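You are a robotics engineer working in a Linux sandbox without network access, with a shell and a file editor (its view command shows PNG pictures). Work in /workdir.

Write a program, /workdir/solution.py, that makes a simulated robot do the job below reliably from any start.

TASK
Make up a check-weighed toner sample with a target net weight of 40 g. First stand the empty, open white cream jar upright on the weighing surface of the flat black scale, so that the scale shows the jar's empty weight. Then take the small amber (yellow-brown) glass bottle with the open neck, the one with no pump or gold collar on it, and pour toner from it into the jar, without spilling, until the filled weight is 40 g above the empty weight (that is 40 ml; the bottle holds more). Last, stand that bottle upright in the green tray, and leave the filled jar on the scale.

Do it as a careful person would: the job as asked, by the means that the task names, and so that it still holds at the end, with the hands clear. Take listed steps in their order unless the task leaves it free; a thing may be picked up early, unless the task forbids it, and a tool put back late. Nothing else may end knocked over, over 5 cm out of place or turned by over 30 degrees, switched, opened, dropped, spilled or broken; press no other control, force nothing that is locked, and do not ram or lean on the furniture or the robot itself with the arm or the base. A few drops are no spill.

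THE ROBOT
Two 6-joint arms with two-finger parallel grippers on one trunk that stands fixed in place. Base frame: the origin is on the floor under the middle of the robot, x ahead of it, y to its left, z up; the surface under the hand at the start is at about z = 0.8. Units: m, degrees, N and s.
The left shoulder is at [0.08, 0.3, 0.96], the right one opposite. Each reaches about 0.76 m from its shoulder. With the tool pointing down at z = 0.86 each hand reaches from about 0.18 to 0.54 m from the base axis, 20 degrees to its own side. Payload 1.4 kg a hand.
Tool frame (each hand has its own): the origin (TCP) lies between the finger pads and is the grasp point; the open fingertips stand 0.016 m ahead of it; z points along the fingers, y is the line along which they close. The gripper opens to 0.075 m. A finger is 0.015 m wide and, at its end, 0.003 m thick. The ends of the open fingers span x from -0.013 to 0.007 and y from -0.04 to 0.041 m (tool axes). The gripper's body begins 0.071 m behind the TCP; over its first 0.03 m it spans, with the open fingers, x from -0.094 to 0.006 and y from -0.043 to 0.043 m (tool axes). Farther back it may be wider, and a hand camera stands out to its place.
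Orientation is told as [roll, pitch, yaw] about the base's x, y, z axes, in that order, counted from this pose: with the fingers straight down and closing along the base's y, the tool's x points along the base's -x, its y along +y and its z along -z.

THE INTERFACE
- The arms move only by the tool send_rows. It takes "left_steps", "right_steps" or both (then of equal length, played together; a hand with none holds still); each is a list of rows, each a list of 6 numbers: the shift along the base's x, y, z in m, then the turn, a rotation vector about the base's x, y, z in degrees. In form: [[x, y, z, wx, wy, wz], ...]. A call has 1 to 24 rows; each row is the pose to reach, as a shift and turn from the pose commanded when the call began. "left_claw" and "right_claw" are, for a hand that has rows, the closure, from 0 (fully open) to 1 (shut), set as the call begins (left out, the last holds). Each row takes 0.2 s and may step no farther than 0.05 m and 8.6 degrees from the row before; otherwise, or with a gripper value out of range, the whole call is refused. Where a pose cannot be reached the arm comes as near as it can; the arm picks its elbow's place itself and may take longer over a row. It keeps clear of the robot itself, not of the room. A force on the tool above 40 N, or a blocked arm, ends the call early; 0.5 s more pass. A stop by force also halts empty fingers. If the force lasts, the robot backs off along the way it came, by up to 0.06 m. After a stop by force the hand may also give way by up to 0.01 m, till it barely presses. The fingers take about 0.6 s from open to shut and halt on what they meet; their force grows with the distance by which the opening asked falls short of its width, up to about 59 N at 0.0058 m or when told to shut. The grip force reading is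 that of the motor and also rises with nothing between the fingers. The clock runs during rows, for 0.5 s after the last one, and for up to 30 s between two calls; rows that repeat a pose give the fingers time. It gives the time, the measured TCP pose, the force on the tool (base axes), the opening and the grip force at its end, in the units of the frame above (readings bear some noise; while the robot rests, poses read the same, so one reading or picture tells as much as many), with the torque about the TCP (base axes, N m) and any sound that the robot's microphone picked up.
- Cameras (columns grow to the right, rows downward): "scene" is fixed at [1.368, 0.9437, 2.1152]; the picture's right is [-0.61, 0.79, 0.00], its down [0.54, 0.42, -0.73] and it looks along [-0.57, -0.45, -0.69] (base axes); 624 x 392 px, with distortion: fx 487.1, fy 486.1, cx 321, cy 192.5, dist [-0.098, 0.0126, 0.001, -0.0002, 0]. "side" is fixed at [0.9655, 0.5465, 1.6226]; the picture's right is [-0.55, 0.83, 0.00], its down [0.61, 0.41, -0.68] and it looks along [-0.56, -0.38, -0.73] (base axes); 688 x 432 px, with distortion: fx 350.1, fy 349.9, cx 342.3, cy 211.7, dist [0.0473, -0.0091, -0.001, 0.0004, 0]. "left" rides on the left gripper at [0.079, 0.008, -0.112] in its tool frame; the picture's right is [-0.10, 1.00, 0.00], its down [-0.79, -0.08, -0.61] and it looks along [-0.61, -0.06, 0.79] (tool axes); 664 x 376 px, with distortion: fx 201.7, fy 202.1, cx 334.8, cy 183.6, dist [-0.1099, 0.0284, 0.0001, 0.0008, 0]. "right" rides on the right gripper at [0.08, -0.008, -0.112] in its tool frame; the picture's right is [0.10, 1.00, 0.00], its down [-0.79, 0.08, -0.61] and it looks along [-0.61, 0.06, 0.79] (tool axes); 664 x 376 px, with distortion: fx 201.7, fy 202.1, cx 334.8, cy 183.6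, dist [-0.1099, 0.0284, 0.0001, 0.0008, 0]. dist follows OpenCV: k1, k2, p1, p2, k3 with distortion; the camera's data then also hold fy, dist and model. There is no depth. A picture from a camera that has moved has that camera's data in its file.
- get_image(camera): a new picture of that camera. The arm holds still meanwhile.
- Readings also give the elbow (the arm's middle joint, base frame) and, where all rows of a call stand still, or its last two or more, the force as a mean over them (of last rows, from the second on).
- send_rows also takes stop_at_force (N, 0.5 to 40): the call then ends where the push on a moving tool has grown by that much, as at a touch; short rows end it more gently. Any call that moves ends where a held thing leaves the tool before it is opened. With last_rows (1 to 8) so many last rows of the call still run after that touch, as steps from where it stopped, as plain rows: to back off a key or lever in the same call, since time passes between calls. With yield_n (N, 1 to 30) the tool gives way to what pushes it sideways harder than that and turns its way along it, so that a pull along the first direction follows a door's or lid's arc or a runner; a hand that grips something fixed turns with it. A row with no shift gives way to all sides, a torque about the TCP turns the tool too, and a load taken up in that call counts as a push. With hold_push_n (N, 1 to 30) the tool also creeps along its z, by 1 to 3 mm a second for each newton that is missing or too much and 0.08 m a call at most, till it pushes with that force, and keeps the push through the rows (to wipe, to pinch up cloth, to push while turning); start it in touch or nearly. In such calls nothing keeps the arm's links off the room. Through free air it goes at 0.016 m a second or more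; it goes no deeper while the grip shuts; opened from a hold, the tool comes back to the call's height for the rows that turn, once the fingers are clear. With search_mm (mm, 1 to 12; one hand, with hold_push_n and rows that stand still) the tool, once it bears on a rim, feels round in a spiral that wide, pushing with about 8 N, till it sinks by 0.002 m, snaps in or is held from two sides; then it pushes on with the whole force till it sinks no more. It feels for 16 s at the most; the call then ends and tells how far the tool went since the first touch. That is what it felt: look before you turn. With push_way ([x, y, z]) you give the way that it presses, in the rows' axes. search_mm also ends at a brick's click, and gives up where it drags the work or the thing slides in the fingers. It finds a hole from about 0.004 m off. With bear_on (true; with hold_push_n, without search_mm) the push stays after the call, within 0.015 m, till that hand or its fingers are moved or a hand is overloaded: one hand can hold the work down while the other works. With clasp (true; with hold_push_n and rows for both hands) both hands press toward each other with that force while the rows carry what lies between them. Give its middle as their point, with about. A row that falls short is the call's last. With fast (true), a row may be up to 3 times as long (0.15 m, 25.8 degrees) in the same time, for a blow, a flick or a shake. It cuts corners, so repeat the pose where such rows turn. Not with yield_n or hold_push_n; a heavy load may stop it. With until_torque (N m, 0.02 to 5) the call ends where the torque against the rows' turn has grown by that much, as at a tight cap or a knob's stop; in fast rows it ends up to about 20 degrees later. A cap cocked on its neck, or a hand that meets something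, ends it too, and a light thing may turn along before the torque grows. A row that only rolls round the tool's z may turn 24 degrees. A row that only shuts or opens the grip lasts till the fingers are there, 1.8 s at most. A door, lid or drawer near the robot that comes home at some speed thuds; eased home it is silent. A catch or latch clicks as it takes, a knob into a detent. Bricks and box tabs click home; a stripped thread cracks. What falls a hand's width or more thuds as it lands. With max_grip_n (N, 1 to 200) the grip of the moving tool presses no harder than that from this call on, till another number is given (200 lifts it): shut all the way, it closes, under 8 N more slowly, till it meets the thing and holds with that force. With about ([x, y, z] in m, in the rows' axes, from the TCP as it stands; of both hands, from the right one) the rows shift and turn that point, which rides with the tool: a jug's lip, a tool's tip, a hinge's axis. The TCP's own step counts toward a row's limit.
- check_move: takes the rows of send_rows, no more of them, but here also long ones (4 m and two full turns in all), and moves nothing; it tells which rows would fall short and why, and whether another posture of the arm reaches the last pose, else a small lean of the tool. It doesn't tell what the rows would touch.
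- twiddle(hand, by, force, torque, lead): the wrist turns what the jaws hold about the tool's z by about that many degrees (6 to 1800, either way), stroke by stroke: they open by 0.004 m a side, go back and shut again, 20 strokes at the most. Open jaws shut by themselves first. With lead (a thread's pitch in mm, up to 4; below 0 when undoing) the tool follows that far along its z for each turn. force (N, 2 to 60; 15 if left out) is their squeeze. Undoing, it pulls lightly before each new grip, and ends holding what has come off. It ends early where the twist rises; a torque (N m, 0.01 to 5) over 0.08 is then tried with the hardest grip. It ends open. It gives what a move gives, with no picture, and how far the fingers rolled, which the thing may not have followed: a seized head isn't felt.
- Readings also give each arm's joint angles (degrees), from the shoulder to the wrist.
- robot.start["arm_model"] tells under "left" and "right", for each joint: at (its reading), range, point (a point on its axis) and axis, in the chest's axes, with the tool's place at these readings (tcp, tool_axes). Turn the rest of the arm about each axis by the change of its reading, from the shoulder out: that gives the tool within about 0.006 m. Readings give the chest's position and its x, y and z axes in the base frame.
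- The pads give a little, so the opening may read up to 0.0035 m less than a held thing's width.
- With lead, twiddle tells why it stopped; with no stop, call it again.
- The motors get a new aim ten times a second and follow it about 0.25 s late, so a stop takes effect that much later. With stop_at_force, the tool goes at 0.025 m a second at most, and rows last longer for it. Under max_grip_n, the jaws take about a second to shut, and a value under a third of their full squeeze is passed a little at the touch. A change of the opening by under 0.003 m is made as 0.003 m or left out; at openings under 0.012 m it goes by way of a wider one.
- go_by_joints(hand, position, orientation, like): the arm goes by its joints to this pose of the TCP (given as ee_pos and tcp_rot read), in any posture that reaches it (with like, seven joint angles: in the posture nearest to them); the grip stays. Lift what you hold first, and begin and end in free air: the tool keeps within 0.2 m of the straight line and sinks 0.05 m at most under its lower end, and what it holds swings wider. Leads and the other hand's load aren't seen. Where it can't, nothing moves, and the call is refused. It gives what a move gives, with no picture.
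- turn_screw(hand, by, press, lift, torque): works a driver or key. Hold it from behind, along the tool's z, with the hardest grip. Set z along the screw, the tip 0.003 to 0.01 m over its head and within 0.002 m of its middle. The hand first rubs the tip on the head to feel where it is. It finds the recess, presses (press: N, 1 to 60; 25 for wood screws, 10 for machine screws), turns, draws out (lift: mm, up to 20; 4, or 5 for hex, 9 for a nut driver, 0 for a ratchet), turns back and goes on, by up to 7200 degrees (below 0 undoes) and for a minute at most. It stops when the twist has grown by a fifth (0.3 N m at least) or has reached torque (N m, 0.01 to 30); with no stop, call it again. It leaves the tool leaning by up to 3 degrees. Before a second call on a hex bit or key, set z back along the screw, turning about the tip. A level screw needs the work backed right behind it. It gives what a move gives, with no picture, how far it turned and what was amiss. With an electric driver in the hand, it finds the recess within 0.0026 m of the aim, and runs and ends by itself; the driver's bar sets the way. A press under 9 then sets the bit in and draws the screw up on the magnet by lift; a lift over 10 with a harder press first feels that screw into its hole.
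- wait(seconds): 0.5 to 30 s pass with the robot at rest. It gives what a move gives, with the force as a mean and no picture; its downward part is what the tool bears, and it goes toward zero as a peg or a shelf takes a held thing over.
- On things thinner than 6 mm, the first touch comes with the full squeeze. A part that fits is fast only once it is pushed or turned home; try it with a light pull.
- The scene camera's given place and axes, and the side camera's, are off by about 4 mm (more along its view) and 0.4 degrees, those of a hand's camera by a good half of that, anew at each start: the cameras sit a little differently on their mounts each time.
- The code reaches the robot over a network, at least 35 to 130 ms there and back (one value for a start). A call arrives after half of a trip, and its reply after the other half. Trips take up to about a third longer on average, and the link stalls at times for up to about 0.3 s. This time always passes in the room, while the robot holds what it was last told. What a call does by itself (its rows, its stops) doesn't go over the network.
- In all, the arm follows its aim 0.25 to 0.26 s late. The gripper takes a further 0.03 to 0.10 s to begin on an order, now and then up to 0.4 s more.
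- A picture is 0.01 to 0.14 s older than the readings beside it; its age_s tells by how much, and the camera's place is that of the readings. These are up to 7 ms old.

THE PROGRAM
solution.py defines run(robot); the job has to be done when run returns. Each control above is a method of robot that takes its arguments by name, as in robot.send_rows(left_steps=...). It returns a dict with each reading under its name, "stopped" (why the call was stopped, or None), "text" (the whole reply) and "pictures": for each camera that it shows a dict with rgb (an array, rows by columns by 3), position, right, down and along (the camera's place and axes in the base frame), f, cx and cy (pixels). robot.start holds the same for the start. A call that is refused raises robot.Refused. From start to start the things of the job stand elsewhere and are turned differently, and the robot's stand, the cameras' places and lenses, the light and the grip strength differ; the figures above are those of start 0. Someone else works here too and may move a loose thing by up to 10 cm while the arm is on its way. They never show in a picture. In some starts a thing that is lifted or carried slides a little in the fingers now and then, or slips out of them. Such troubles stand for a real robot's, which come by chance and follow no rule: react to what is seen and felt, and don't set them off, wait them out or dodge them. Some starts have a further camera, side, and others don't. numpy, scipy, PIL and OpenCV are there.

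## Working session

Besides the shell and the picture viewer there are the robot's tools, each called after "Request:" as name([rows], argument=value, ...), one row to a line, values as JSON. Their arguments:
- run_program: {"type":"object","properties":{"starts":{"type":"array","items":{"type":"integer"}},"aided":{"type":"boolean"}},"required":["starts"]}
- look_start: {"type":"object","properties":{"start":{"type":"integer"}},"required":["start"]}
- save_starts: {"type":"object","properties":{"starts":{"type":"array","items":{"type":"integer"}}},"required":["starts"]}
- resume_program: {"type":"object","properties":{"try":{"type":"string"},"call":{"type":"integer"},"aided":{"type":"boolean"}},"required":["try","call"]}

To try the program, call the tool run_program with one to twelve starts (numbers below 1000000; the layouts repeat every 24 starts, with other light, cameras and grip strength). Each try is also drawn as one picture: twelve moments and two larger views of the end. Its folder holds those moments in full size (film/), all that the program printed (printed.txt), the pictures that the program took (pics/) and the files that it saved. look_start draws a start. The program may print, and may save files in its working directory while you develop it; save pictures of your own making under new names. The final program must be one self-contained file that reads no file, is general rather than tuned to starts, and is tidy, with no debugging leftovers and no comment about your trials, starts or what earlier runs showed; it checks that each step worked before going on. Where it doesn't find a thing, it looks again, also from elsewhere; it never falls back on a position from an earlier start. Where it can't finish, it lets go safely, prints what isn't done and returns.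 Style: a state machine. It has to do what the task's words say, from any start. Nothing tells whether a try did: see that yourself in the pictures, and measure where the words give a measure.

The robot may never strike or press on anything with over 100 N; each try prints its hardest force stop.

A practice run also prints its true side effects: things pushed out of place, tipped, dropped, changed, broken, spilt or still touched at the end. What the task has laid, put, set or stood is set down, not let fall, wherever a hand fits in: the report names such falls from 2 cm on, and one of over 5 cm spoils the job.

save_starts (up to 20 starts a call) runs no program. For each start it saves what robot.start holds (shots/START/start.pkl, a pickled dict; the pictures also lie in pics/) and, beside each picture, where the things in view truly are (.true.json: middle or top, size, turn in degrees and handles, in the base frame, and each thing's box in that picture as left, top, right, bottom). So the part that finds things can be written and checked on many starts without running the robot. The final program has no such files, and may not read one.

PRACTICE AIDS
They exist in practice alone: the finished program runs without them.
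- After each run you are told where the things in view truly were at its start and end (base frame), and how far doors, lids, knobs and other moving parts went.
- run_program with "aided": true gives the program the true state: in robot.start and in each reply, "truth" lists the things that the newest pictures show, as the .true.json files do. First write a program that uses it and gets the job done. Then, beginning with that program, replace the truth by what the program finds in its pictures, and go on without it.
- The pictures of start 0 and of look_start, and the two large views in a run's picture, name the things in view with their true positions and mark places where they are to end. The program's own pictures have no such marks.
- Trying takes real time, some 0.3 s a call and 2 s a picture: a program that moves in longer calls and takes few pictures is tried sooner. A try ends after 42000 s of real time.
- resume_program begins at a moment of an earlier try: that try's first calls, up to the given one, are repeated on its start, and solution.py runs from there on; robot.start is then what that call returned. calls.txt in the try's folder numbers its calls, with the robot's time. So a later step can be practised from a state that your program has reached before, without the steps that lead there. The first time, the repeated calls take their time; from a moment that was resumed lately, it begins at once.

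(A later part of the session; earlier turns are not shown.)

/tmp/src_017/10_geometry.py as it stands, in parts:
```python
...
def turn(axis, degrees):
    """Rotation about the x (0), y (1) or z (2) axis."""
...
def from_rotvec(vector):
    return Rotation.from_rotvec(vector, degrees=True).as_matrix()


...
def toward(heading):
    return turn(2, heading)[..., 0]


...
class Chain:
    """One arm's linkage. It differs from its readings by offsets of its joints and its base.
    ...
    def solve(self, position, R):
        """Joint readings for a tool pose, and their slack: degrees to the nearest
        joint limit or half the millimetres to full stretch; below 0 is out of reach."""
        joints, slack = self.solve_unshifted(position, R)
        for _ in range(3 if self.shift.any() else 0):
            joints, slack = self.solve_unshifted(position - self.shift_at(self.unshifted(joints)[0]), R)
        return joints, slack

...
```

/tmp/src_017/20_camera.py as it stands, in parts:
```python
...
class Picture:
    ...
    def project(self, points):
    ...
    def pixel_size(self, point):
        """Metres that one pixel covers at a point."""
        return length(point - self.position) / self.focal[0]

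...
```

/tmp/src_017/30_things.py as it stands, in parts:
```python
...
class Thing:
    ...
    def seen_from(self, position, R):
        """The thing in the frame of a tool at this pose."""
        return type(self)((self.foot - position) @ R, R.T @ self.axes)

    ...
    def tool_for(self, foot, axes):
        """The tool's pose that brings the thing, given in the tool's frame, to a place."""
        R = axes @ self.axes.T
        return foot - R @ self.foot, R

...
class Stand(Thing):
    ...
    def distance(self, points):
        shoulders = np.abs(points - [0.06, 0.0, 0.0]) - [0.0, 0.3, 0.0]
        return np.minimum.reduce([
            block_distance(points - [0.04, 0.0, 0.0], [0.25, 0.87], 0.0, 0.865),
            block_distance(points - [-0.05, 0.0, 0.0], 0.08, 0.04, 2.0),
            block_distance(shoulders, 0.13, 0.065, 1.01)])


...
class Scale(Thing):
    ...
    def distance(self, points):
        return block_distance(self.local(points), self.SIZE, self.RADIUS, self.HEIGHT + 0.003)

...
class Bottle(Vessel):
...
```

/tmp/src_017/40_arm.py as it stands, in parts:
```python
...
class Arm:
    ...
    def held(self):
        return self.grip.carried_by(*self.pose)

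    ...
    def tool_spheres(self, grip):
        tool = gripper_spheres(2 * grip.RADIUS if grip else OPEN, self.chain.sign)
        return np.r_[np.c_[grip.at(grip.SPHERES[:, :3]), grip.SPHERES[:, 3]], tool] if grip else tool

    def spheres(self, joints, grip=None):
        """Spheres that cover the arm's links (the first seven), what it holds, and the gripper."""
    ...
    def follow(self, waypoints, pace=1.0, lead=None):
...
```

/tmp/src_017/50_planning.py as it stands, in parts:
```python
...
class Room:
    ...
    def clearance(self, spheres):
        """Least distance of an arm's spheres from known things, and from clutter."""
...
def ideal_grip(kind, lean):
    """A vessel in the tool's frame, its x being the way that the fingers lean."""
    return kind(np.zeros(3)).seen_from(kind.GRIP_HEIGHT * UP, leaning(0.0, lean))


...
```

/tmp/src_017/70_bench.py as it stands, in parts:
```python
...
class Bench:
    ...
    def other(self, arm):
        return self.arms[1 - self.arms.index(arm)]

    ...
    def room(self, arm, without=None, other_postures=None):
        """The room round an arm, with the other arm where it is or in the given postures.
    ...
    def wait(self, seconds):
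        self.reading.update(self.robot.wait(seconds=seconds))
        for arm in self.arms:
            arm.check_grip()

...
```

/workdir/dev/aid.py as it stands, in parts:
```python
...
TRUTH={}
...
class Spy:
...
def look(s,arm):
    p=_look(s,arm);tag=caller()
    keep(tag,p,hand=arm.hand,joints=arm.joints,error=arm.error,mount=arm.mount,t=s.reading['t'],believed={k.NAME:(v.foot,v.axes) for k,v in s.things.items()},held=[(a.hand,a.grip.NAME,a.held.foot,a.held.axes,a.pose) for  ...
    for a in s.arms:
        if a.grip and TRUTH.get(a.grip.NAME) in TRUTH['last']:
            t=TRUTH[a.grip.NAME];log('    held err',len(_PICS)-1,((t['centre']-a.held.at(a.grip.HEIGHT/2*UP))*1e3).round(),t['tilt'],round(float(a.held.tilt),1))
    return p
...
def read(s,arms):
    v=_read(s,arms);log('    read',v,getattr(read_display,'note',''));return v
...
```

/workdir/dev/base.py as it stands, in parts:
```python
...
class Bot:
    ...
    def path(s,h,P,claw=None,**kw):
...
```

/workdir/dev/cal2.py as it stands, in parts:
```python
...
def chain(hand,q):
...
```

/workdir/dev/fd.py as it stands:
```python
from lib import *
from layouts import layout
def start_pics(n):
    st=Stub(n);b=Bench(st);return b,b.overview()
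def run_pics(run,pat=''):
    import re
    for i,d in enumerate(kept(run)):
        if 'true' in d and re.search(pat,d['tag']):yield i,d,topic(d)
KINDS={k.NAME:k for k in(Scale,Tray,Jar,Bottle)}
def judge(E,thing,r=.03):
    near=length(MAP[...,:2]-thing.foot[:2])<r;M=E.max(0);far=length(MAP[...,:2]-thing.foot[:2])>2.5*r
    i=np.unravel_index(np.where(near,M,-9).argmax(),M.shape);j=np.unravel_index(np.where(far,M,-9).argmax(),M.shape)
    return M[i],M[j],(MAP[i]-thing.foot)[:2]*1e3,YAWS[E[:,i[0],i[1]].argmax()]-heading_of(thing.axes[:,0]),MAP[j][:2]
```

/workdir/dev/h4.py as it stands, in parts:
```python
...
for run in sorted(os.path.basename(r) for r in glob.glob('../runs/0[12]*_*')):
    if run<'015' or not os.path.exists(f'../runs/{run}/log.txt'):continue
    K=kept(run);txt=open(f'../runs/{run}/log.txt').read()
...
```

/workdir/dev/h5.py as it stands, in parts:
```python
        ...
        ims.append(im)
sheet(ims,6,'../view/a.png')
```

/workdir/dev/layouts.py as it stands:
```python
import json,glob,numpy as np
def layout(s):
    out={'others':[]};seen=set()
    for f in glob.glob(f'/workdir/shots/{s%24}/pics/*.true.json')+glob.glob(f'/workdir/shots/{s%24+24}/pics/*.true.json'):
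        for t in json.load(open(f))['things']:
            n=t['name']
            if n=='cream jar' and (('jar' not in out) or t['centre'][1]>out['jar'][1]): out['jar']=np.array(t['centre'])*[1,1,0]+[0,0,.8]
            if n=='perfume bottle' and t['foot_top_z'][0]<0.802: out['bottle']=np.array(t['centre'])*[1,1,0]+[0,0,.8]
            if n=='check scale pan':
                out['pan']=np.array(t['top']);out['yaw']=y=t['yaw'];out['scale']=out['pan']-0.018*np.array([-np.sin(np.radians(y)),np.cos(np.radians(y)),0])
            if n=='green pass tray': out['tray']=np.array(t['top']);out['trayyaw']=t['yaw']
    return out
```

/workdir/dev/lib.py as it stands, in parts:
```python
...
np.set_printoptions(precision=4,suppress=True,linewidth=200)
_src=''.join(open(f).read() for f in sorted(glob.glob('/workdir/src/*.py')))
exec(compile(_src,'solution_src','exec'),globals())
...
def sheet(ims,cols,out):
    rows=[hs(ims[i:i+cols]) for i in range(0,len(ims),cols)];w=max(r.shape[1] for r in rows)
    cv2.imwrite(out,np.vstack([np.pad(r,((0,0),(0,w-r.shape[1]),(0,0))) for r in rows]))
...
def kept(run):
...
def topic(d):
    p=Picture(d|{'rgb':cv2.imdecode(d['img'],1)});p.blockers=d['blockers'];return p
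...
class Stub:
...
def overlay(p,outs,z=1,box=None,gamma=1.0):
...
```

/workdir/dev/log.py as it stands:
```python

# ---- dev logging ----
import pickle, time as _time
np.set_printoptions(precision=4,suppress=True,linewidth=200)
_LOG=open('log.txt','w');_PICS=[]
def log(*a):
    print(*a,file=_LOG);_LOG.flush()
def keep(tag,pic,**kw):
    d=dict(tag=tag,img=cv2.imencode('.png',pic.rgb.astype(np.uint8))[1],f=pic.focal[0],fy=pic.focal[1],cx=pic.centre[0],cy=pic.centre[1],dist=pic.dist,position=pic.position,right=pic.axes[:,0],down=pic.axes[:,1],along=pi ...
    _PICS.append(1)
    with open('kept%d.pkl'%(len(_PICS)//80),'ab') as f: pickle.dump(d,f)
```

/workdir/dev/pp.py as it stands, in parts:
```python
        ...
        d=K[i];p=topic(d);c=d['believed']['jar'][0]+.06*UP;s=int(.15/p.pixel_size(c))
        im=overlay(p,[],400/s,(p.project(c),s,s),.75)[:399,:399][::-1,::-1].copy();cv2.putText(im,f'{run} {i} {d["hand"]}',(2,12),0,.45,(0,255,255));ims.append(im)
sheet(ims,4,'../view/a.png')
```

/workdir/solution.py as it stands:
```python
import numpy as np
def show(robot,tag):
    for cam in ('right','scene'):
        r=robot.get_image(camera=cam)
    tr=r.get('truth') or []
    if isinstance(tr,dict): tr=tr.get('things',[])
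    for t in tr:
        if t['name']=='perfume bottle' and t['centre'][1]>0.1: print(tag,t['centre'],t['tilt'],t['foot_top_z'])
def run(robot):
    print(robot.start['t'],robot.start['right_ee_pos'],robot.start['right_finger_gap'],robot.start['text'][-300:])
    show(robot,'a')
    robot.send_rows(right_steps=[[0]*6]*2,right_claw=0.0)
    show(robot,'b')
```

View /workdir/view/a.png

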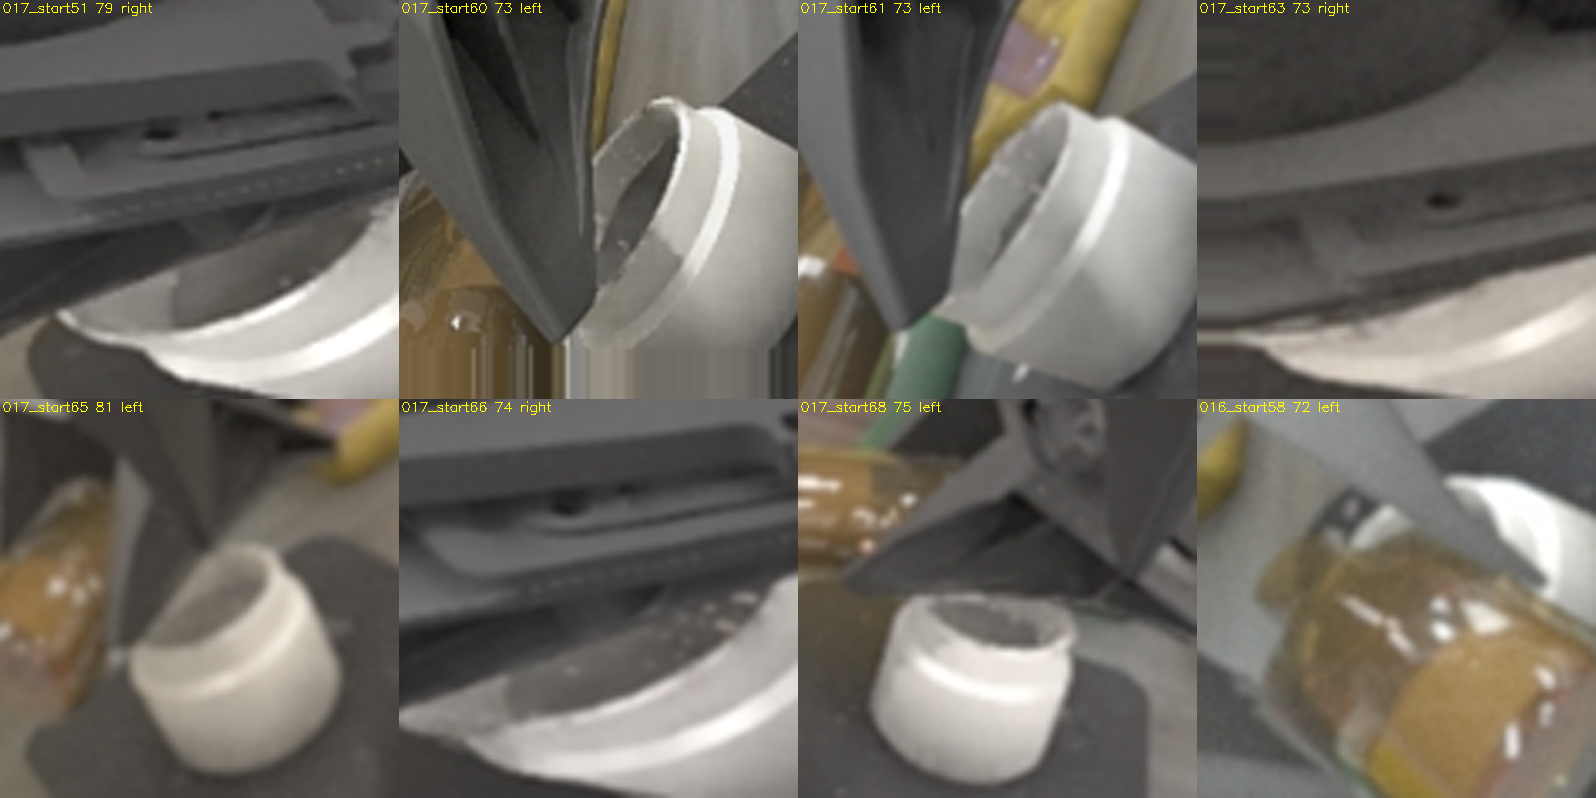

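```bash
cd /workdir/dev; grep -B6 -A1 'POUR 58' ../runs/017_start6{7,8}/log.txt | grep -v read | cut -c1-190;  grep -E ' (25[6-9]|26[0-3])\.' ../runs/017_start67/calls.txt | tr '\n' ';'; cat > mkexp.py <<'E'
# mkexp.py RUN 'python body' : builds solution.py for resume_program at the first pour step
from fd import *
import re
run,body=sys.argv[1:3]
L=open(f'../runs/{run}/log.txt').read();L=L[:L.index('POUR 58')+60];t=float(re.findall(r'POUR 58.* ([\d.]+)\n',L)[0])
K=[d for d in kept(run) if d['t']<=t and 'error' in d];d=K[-1]
hand,_,foot,axes,pose=d['held'][0]
first=next(k for k in K[::-1] if k['tag'].endswith('pick/check_hold/track_held'))['held'][0]
g=Bottle(first[2],first[3]).seen_from(*first[4])
err={k['hand']:k['error'].tolist() for k in K}
m=re.findall(r'   %s t=.*miss=\[(.*?)\] lead=\[(.*?)\]'%hand[0],L[:L.index('POUR 58')])[-1]
way=[float(x) for x in re.findall(r'plan pour \[(.*?)\]',L)[-1].split()]
call=max(int(l.split()[0]) for l in open(f'../runs/{run}/calls.txt') if float(l.split()[1])<=t+.01 and 'wait' in l)
st=dict(hand=hand,grip=[x.tolist() for x in g.pose],err=err,miss=[float(x) for x in m[0].split()],lead=[float(x) for x in m[1].split()],way=way,things={k:[x.tolist() for x in v] for k,v in d['believed'].items()})
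src=''.join(open(f).read() for f in sorted(glob.glob('/workdir/src/*.py'))+['log.py','aid.py'])
open('../solution.py','w').write(src+f'''
ST={st!r}
def run(robot):
    global POUR_TILTS,LIP_AHEAD,LIP_ABOVE
    t0=_time.time();robot=Spy(robot);robot.start=dict(robot.start,pictures={{'scene':0}})
    b=Bench(robot);KI={{k.NAME:k for k in KINDS}}
    for k,v in ST['things'].items():b.things[KI[k]]=KI[k](*map(np.array,v))
    for a in b.arms:
        a.home=np.array([0,26.7,93.4,60.3,90.5,0]);a.error=np.array(ST['err'][a.hand]);a.chain=Chain(a.hand,a.error,a.home)
    arm=b.arms[HANDS.index(ST['hand'])];helper=b.other(arm);arm.grip=Bottle(*map(np.array,ST['grip']))
    p,R=arm.read_pose;m=np.array(ST['miss']);arm.goal=arm.nominal.solve(p+m[:3]/1e3,from_rotvec(m[3:])@R)[0]
    arm.lead=np.r_[np.array(ST['lead'])/1e3,0,0,0];p,R=arm.nominal.pose(arm.goal);arm.aim=p+arm.lead[:3],R
    jar,way=b.things[Jar],ST['way']
    def poses(path):
        tilt,ahead,above=np.array(path,float).T;heading=way[0]+way[1]*(tilt-85);tipped=turn(2,heading)@turn(1,tilt)
        lip=jar.foot+ahead[:,None]/1e3*toward(heading)+(jar.HEIGHT+above/1e3)[:,None]*UP
        return arm.chain.solve(*arm.grip.tool_for(lip-tipped@[Bottle.MOUTH,0,Bottle.HEIGHT],tipped@turn(2,way[2])))[0]
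    def go(path,pace=.5,n=1):
        q=poses(path);arm.follow(q,pace,arm.lead+arm.miss*[.9,.9,.9,0,0,0]);w=[b.read([helper,arm])]
        for _ in range(n):b.wait(.5);w.append(b.read([helper,arm]))
        t=TRUTH['bottle'];lip=(arm.held.at([.008,0,.088])-jar.foot-.056*UP)@turn(2,way[0])
        print(path[-1],'clear',round(b.room(arm).clearance(arm.spheres(q,arm.grip))[0].min()*1e3),'tilt',round(float(arm.held.tilt),1),t['tilt'],'lip',(lip*1e3).round(),w)
    {body}
    go([(85,0,45),(58,0,70)],1,0);b.look(arm);b.look(helper);print('real',round(_time.time()-t0))
''');print(run,'call',call,way)
E
python mkexp.py 017_start67 'go([(70,5,48)]);go([(80,0,40),(91,-4,33)],1.1,4);go([(95,-4,31)],.5,2);go([(100,-4,30)],.5,4)'
```

```text
../runs/017_start67/log.txt-   l t=258.4 n=1 p=[ 0.5664 -0.0187  0.913 ] miss=[-0.6 -1.7  2.4 -1.3 -1.6  0.2] lead=[ 4. -4. 18.] gap=0.0434 
../runs/017_start67/log.txt-   l t=259.2 n=1 p=[ 0.5664 -0.0196  0.9148] miss=[-0.7 -0.8  0.7 -0.6 -0.3  0.2] lead=[ 4. -5. 20.] gap=0.0434 
../runs/017_start67/log.txt-    held err 67 [-3.  3.  3.] 56 57.6
../runs/017_start67/log.txt-    held err 68 [-3.  3.  3.] 56 57.6
../runs/017_start67/log.txt:  POUR 58.0 57.6 0.0 261.8
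../runs/017_start67/log.txt-    held err 69 [-3.  3.  3.] 56 57.6
--
../runs/017_start68/log.txt-   r t=231.8 n=1 p=[0.4001 0.1038 0.892 ] miss=[ 0.3  0.2  6.7  0.7 -0.9 -0.2] lead=[3. 4. 7.] gap=0.0427 
../runs/017_start68/log.txt-   r t=232.8 n=1 p=[0.3994 0.1049 0.8981] miss=[ 1.1 -0.8  0.6  0.1 -0.2  0. ] lead=[ 3.  4. 13.] gap=0.0427 
../runs/017_start68/log.txt-    held err 62 [-3.  1.  0.] 58 58.0
../runs/017_start68/log.txt-    held err 63 [-3.  1.  0.] 58 58.0
../runs/017_start68/log.txt:  POUR 58.0 58.0 0.0 235.2
../runs/017_start68/log.txt-    held err 64 [-3.  1.  0.] 58 58.0
194 256.0 s get_image;195 256.3 s get_image;196 257.6 s send_rows;197 258.4 s send_rows;198 259.2 s send_rows;199 260.3 s wait;200 260.4 s get_image;201 261.8 s wait;202 262.1 s get_image;203 262.5 s get_image;017_start67 call 201 [68.0, 0.0, -40.0, 0.014]
```

Request:
resume_program(try="017_start67", call=201, aided=true)

```text
start 67: the program ran to its end; ended at 289 s after 36 calls; force stops 0; side effects: used bottle tipped; used bottle is still touched; picture: runs/019_start67/film.png
truly, at the start (base frame, m): cream jar middle [0.654, -0.143, 0.828], turned 115.0 degrees; check scale pan top [0.609, 0.016, 0.818], turned -50.0 degrees; perfume bottle middle [0.422, 0.098, 0.844], turned -95.0 degrees; green pass tray top [0.792, 0.278, 0.804], turned -141.0 degrees; wiping cloth middle [0.614, 0.397, 0.801], its own corners [[0.585, 0.504, 0.801], [0.585, 0.502, 0.803], [0.709, 0.348, 0.803], [0.711, 0.349, 0.801]], 54% lying open; check scale tare button middle [0.564, -0.093, 0.819], slid to -0.0 (shut 0.0, open 0.002); check scale middle [0.595, 0.005, 0.809], turned -50.0 degrees; pass tray middle [0.792, 0.278, 0.817], turned -141.0 degrees
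truly, at the end (base frame, m): cream jar middle [0.583, 0.016, 0.846], turned 89.0 degrees; check scale pan top [0.609, 0.016, 0.818], turned -50.0 degrees; perfume bottle middle [0.568, -0.014, 0.916], turned -24.0 degrees; green pass tray top [0.792, 0.278, 0.804], turned -141.0 degrees; check scale middle [0.595, 0.005, 0.809], turned -50.0 degrees; check scale tare button middle [0.564, -0.093, 0.819], slid to -0.0 (shut 0.0, open 0.002); bottle collar middle [0.851, 0.002, 0.892], turned -132.0 degrees; crimped bottle middle [0.851, 0.002, 0.851], turned -132.0 degrees; collar tray middle [0.919, -0.026, 0.817], turned -50.0 degrees; bottle collar middle [0.934, -0.098, 0.892], turned -80.0 degrees; bottle collar middle [0.946, -0.003, 0.892], turned 26.0 degrees; crimped bottle middle [0.934, -0.098, 0.851], turned -80.0 degrees; crimped bottle middle [0.946, -0.003, 0.851], turned 26.0 degrees; pass tray middle [0.792, 0.278, 0.817], turned -141.0 degrees; wiping cloth middle [0.614, 0.397, 0.801], its own corners [[0.585, 0.504, 0.801], [0.585, 0.502, 0.803], [0.709, 0.348, 0.803], [0.711, 0.349, 0.801]], 54% lying open
truly, parts that move: check scale tare button slides from 0 (shut) to 2 (open) mm: -0 at the start, -0 to -0 on the way, -0 at the end
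(70, 5, 48) clear 14 tilt 69.4 70 lip [ 1. -4. 58.] [40, 40]
(91, -4, 33) clear 12 tilt 90.5 91 lip [-5. -7. 44.] [54, 70, 73, 75, 74]
(95, -4, 31) clear 8 tilt 94.6 95 lip [-4. -4. 35.] [75, 79, 80]
(100, -4, 30) clear 6 tilt 99.5 100 lip [-5. -4. 34.] [82, 86, 87, 87, 87]
(58, 0, 70) clear 23 tilt 58.6 59 lip [ 4. -3. 60.] [87]
real 586
```

```bash
cd /workdir; ls runs | tail -1; ls runs/$(ls runs | tail -1)/{film,pics}
```

```text
019_start67
runs/019_start67/film:
00_0s.png
01_20s.png
02_41s.png
03_62s.png
04_79s.png
05_100s.png
06_128s.png
07_157s.png
08_186s.png
09_218s.png
10_259s.png
11_289s.png

runs/019_start67/pics:
234_left.json
234_left.png
235_right.json
235_right.png
237_right.json
237_right.png
239_right.json
239_right.png
241_right.json
241_right.png
243_right.json
243_right.png
245_right.json
245_right.png
247_right.json
247_right.png
250_right.json
250_right.png
252_right.json
252_right.png
254_right.json
254_right.png
256_right.json
256_right.png
258_right.json
258_right.png
260_right.json
260_right.png
262_right.json
262_right.png
264_right.json
264_right.png
266_right.json
266_right.png
269_right.json
269_right.png
270_left.json
270_left.png
271_right.json
271_right.png
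```

```bash
cd /workdir/dev; cat > ev.py <<'E'
# ev.py RUN... : first flow pictures and end views of a pouring experiment
from fd import *
ims=[]
for run in sys.argv[1:]:
    K=kept(run)
    for i in(2,3,-2,-1):
        d=K[i];p=topic(d);c=d['believed']['jar'][0]+.025*UP;s=int(.19/p.pixel_size(c))
        im=overlay(p,[],450/s,(p.project(c),s,s),.65)[:449,:449][::-1,::-1].copy();cv2.putText(im,f'{run} {i} {d["hand"]}',(2,12),0,.45,(0,255,255));ims.append(im)
sheet(ims,4,'../view/a.png')
E
python ev.py 019_start67
```

```text
(no output)
```

View /workdir/view/a.png

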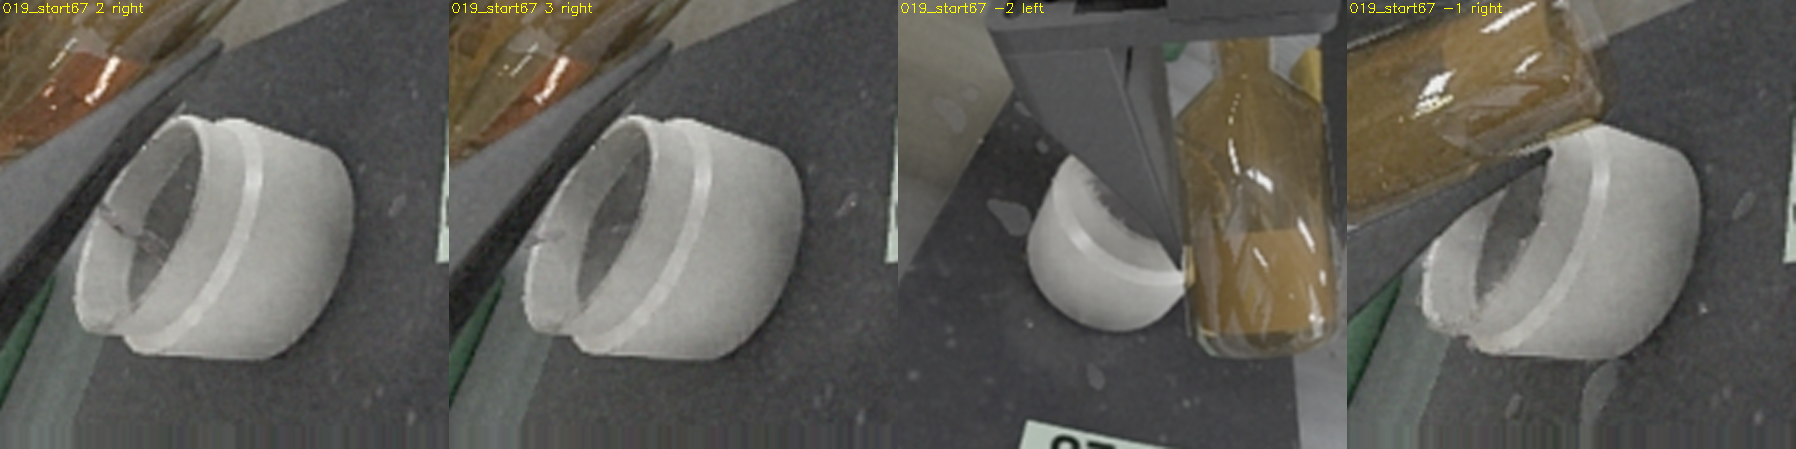

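```bash
cd /workdir/dev; sed -i 's/for i in(2,3,-2,-1):/for i in eval(os.environ.get("I","2,3,-2,-1")):/' ev.py; I=4,6,7,8,9,10,11,14 python ev.py 019_start67
```

```text
(no output)
```

View /workdir/view/a.png

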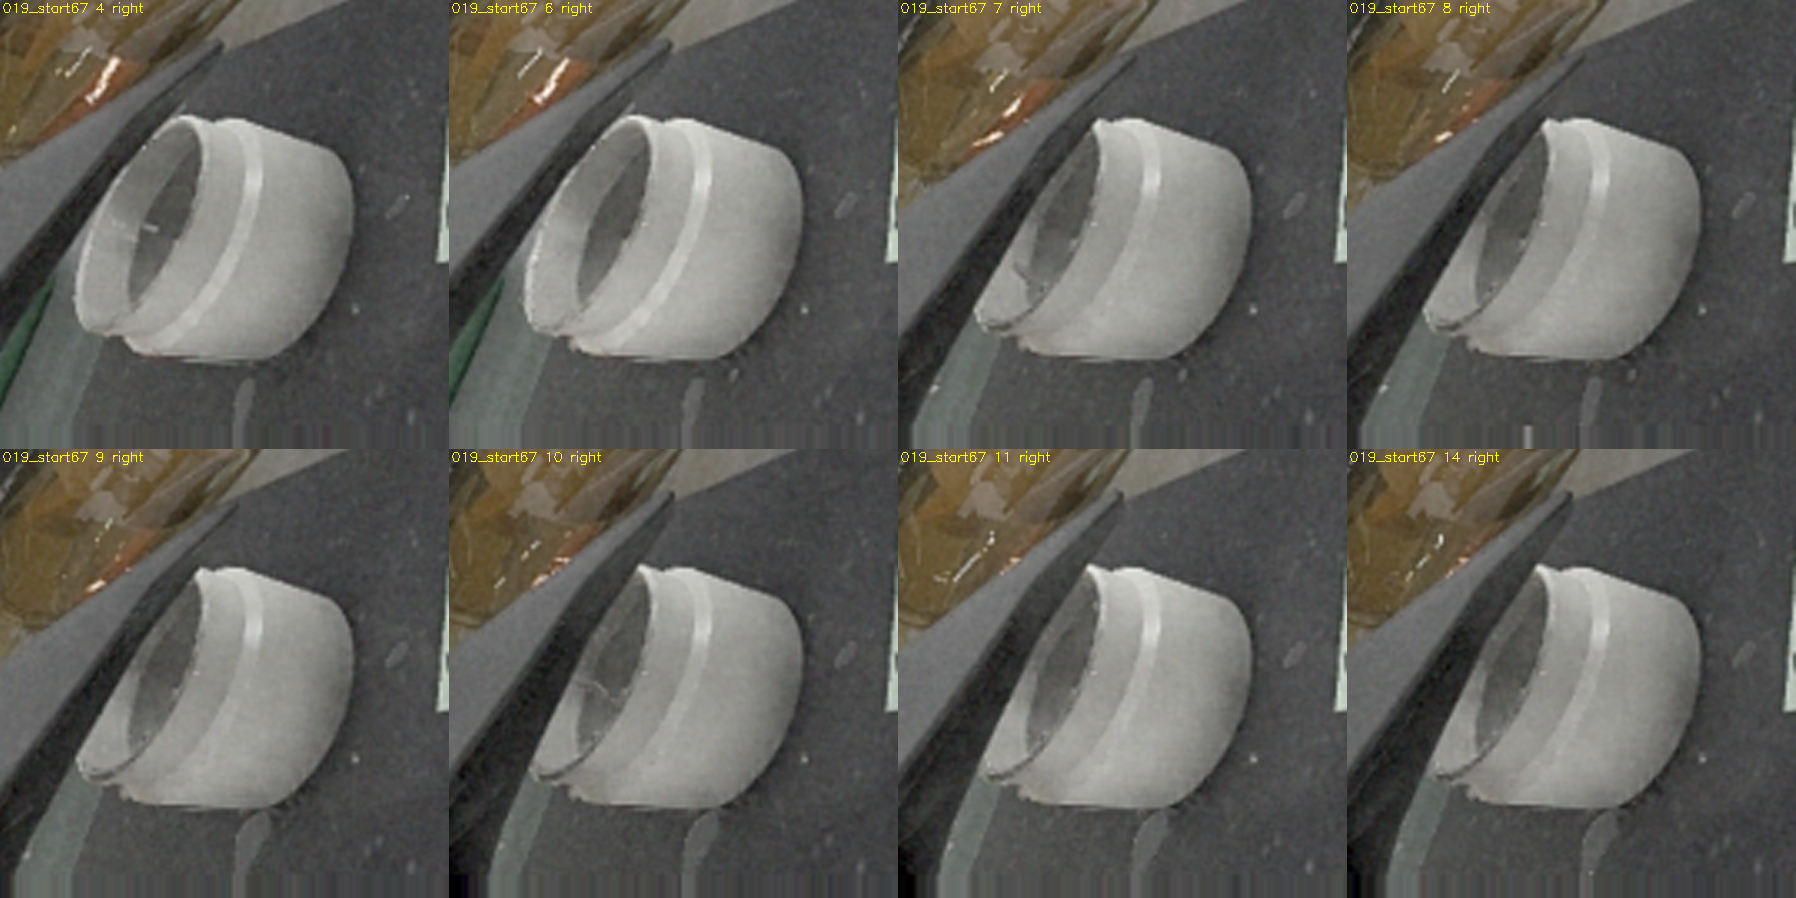

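```bash
cd /workdir/dev; python mkexp.py 017_start67 'go([(70,0,44)]);go([(70,0,44)],.5,0);go([(80,-5,37),(90,-10,32)],1.1,4);go([(93,-12,31)],.5,1);go([(96,-13,30)],.5,1);go([(100,-13,30)],.5,3)'
```

```text
017_start67 call 201 [68.0, 0.0, -40.0, 0.014]
```

Request:
resume_program(try="017_start67", call=201, aided=true)

```text
start 67: the program ran to its end; ended at 290 s after 38 calls; force stops 0; side effects: used bottle tipped; used bottle is still touched; picture: runs/020_start67/film.png
truly, at the start (base frame, m): cream jar middle [0.654, -0.143, 0.828], turned 115.0 degrees; check scale pan top [0.609, 0.016, 0.818], turned -50.0 degrees; perfume bottle middle [0.422, 0.098, 0.844], turned -95.0 degrees; green pass tray top [0.792, 0.278, 0.804], turned -141.0 degrees; wiping cloth middle [0.614, 0.397, 0.801], its own corners [[0.585, 0.504, 0.801], [0.585, 0.502, 0.803], [0.709, 0.348, 0.803], [0.711, 0.349, 0.801]], 54% lying open; check scale tare button middle [0.564, -0.093, 0.819], slid to -0.0 (shut 0.0, open 0.002); check scale middle [0.595, 0.005, 0.809], turned -50.0 degrees; pass tray middle [0.792, 0.278, 0.817], turned -141.0 degrees
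truly, at the end (base frame, m): cream jar middle [0.583, 0.016, 0.846], turned 89.0 degrees; check scale pan top [0.609, 0.016, 0.818], turned -50.0 degrees; perfume bottle middle [0.567, -0.016, 0.926], turned -24.0 degrees; green pass tray top [0.792, 0.278, 0.804], turned -141.0 degrees; check scale middle [0.595, 0.005, 0.809], turned -50.0 degrees; check scale tare button middle [0.564, -0.093, 0.819], slid to -0.0 (shut 0.0, open 0.002); bottle collar middle [0.851, 0.002, 0.892], turned -132.0 degrees; crimped bottle middle [0.851, 0.002, 0.851], turned -132.0 degrees; collar tray middle [0.919, -0.026, 0.817], turned -50.0 degrees; bottle collar middle [0.934, -0.098, 0.892], turned -80.0 degrees; bottle collar middle [0.946, -0.003, 0.892], turned 26.0 degrees; crimped bottle middle [0.934, -0.098, 0.851], turned -80.0 degrees; crimped bottle middle [0.946, -0.003, 0.851], turned 26.0 degrees; pass tray middle [0.792, 0.278, 0.817], turned -141.0 degrees; wiping cloth middle [0.614, 0.397, 0.801], its own corners [[0.585, 0.504, 0.801], [0.585, 0.502, 0.803], [0.709, 0.348, 0.803], [0.711, 0.349, 0.801]], 54% lying open
truly, parts that move: check scale tare button slides from 0 (shut) to 2 (open) mm: -0 at the start, -0 to -0 on the way, -0 at the end
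(70, 0, 44) clear 12 tilt 69.4 70 lip [-5. -4. 58.] [40, 40]
(70, 0, 44) clear 12 tilt 69.6 70 lip [-1. -4. 50.] [40]
(90, -10, 32) clear 11 tilt 89.5 90 lip [-11.  -7.  36.] [50, 68, 72, 73, 74]
(93, -12, 31) clear 9 tilt 92.5 93 lip [-13.  -5.  32.] [75, 78]
(96, -13, 30) clear 5 tilt 95.8 96 lip [-12.  -4.  29.] [80, 83]
(100, -13, 30) clear 2 tilt 99.5 100 lip [-12.  -4.  33.] [83, 86, 87, 88]
(58, 0, 70) clear 23 tilt 58.4 59 lip [ 2. -2. 69.] [88]
real 818
```

```bash
cd /workdir/dev; I=3,4,5,8,10,12,-2,-1 python ev.py 020_start67
```

```text
(no output)
```

View /workdir/view/a.png

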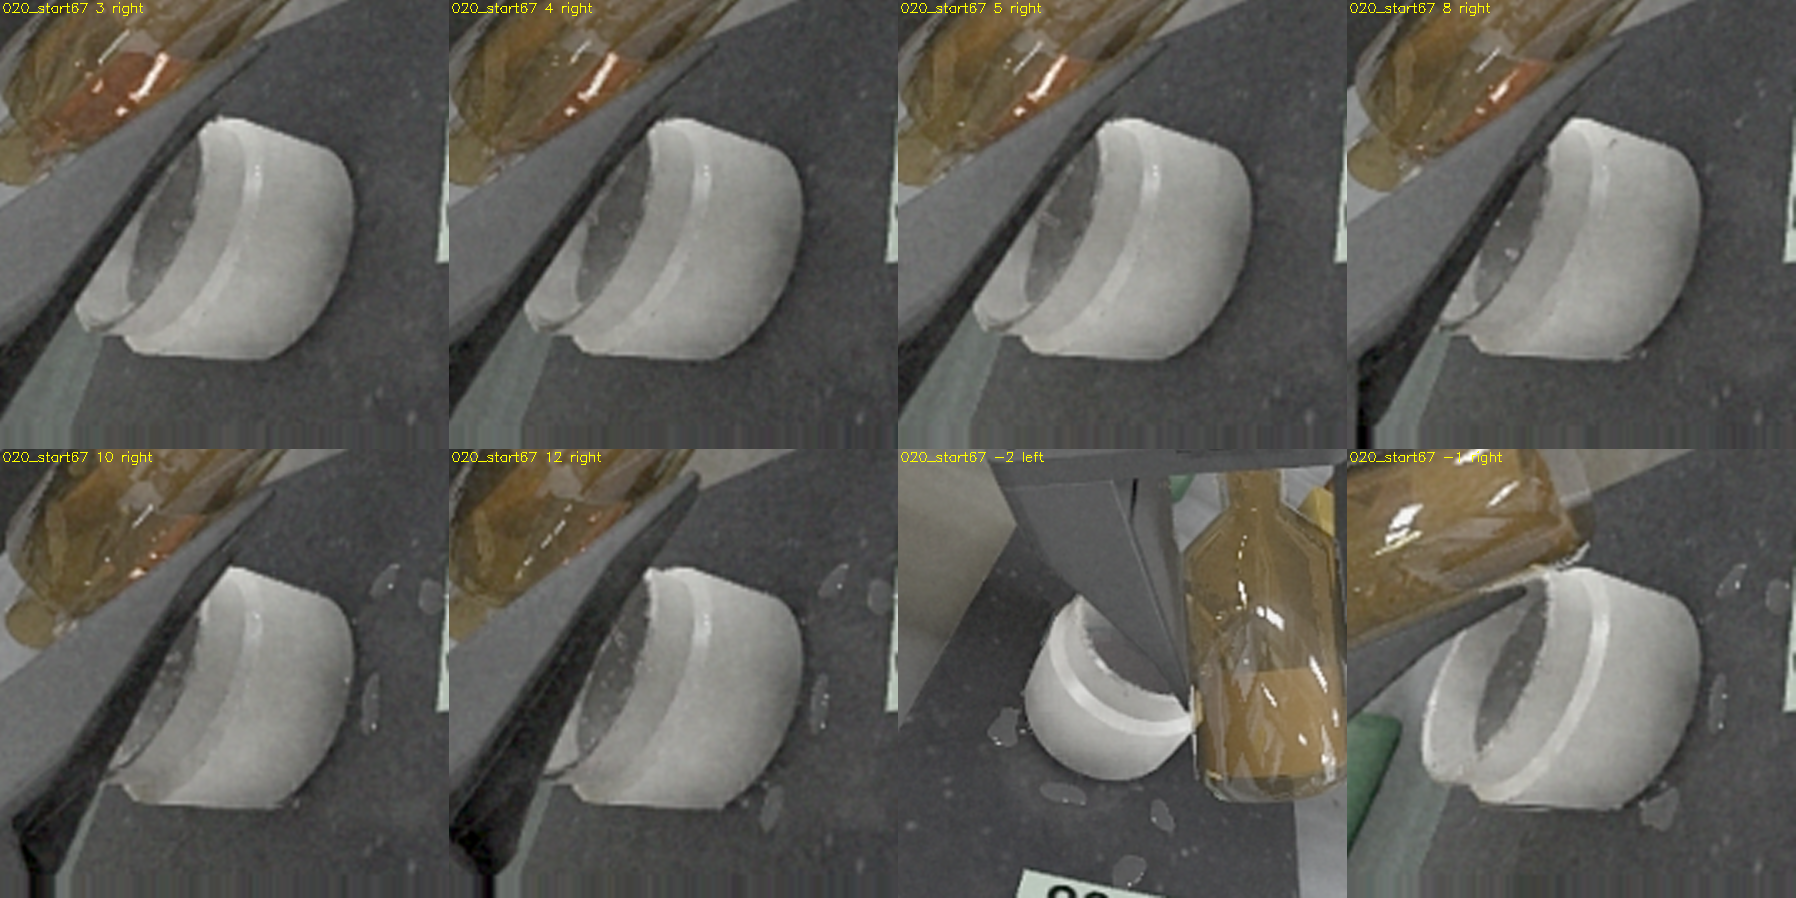

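```bash
cd /workdir/dev
cat > h9.py <<'E'
import re,glob,numpy as np
for r in sorted(glob.glob('../runs/01[67]_*')):
    L=open(r+'/log.txt').read()
    if 'POUR 58' not in L:continue
    h=re.findall(r'plan pour \[(.*?)\] (.)',L[:L.index('POUR 58')])[-1];hd=np.radians(float(h[0].split()[0]));h=h[1]
    out=[];last=None
    for l in L[L.rindex('plan pour',0,L.index('POUR 58')):].split('\n'):
        m=re.match(r'   %s t=.*miss=\[(.*?)\] lead=\[(.*?)\]'%h,l)
        if m:last=np.array(m[1].split(),float)[:3],np.array(m[2].split(),float)
        if 'POUR' in l or 'confirm scale' in l:
            v=last[0]+last[1];out.append('%3.0f,%3.0f(%3.0f)'%(v[0]*np.cos(hd)+v[1]*np.sin(hd),v[2],-last[0][2]))
    print(r[-2:],h,' |'.join(out[:8]))
E
python h9.py
```

```text
50 l  -5,  1(  4) | -5,  4( -2) | -2, 13(-10) | -2, 12( -0) |  1,  6( -1) | -0,  3(  3) |  1,  4( -0) |  0, -2(  7)
52 l  -3,  2(  4) | -4, -2( -1) | -2, 12(-14) | -3, 13( -3) | -2, 14( -1) | -2, 13(  1) | -2, 11(  1) | -1, 11(  1)
53 r  -0, 12( -7) | -2, 11(  1) | -2, 11( -0) | -2, 11(  1) | -2, 13( -2) | -1, 11(  2) | -1,  8(  3) | -2,  8(  1)
54 l  -1,  5(  0) | -1, 30( -6) | -2, 26( -1) | -1, 25(  0) | -1, 23(  2) | -0, 21(  2) | -1, 22( -1) | -0, 20(  0)
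55 r   0,  9( -4) | -0,  4( -1) | -0,  0(  4) |  1,  0( -0) |  0,  1(  0) |  0,  1(  0) |  2,  4( -3) |  1,  3(  0)
57 l  -4,  1(  4) | -1, 14( -0) | -1, 10(  3) | -1, 10(  0) | -2,  2(  8) | -1, -2(  5) | -0,  1( -2) |  0,  2( -1)
58 r  -2, 10( -5) | -3,  8(  1) | -1,  3(  5) | -3,  2(  2) | -2,  3( -1) | -2,  5( -3) | -2,  4(  1) | -1,  3(  1)
51 l   0,  2(  3) |  2, 14( -3) | -0,  2( 10) |  0,  3(  1) |  0,  4( -1) | -1,  3(  1) | -1,  6( -3) |  0,  6( -0)
60 r  -1, 11( -6) | -2,  9(  1) | -2, 12( -2) | -1, 13( -1) | -1, 12(  1) | -2,  9(  3) | -1,  7(  2) | -1,  7(  0)
61 r  -2, 12( -7) | -2, 18( -2) | -2, 16(  2) | -1, 16( -0) | -1, 14(  2) | -1, 14(  1) | -1, 12(  2) | -1, 14( -2)
63 l   0,  3(  2) | -1,  3( -2) | -1,  3( -0) | -1,  3(  0) | -1,  3( -0) | -1,  5( -1) | -1,  3(  2) |  0,  6( -3)
65 r  -2, 11( -6) | -2, 14( -0) | -2,  8(  6) | -1,  6(  3) | -2,  2(  5) | -1,  1(  1) | -1,  2( -0) | -1,  2(  0)
66 l   1,  2(  3) |  0, 10(  2) | -1,  3(  7) | -1,  3(  1) | -0,  3(  0) | -1, -0(  2) | -1,  1( -1) | -0,  4( -3)
67 l   0, 21(-16) | -4, 21( -1) | -2, 21(  0) | -0, 17(  3) |  0, 14(  4) |  1, 12(  2) |  0, 12( -0) |  0,  8(  4)
68 r  -2, 16(-10) | -1, 14( -1) | -3, 15( -1) | -3, 16( -0) | -1, 15(  1) | -0, 16( -1) | -2, 14(  2) | -1, 13(  1)
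```

```bash
cd /workdir/dev; cat > h10.py <<'E'
from fd import *
b=Bench(Stub(0));arm=b.arms[0];jar=Jar(np.zeros(3))
for lean in(44,50,56,60):
  g=ideal_grip(Bottle,lean);T=arm.tool_spheres(g);nb=len(Bottle.SPHERES)
  for tilt,ahead in((58,0),(70,0),(80,-3),(89,-6),(89,0),(96,-7),(104,-7)):
    row=[]
    for part,roll in((slice(0,nb),0),*[(slice(nb,None),r) for r in(0,10,20,30,40)]):
        tip=turn(1,tilt)
        for above in range(-10,80):
            p,R=g.tool_for(np.array([ahead/1e3,0,.056+above/1e3])-tip@[.008,0,.088],tip@turn(2,roll))
            if (jar.distance(p+T[part,:3]@R.T)-T[part,3]).min()>0:break
        row.append(above)
    print(lean,tilt,ahead,row)
E
python h10.py
```

```text
44 58 0 [35, 19, 24, 28, 39, 42]
44 70 0 [26, 13, 20, 25, 28, 31]
44 80 -3 [19, 11, 16, 21, 26, 30]
44 89 -6 [8, 12, 18, 24, 29, 33]
44 89 0 [15, 10, 17, 24, 29, 33]
44 96 -7 [4, 14, 21, 26, 37, 44]
44 104 -7 [3, 16, 23, 39, 47, 51]
50 58 0 [35, 15, 21, 25, 37, 41]
50 70 0 [26, 9, 16, 22, 25, 28]
50 80 -3 [19, 5, 11, 16, 22, 25]
50 89 -6 [8, 5, 10, 17, 22, 27]
50 89 0 [15, 5, 10, 16, 22, 27]
50 96 -7 [4, 6, 13, 19, 25, 29]
50 104 -7 [3, 9, 15, 21, 29, 40]
56 58 0 [35, 11, 18, 22, 35, 39]
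56 70 0 [26, 1, 12, 18, 22, 26]
56 80 -3 [19, 0, 5, 12, 18, 23]
56 89 -6 [8, -1, 5, 10, 15, 21]
56 89 0 [15, 0, 5, 10, 15, 20]
56 96 -7 [4, -1, 5, 11, 17, 23]
56 104 -7 [3, 1, 7, 13, 20, 26]
60 58 0 [35, 7, 15, 20, 34, 38]
60 70 0 [26, -2, 10, 16, 21, 24]
60 80 -3 [19, -3, 2, 9, 16, 21]
60 89 -6 [8, -4, 1, 7, 12, 17]
60 89 0 [15, -4, 2, 8, 13, 18]
60 96 -7 [4, -4, 1, 6, 12, 19]
60 104 -7 [3, -4, 1, 8, 14, 21]
```

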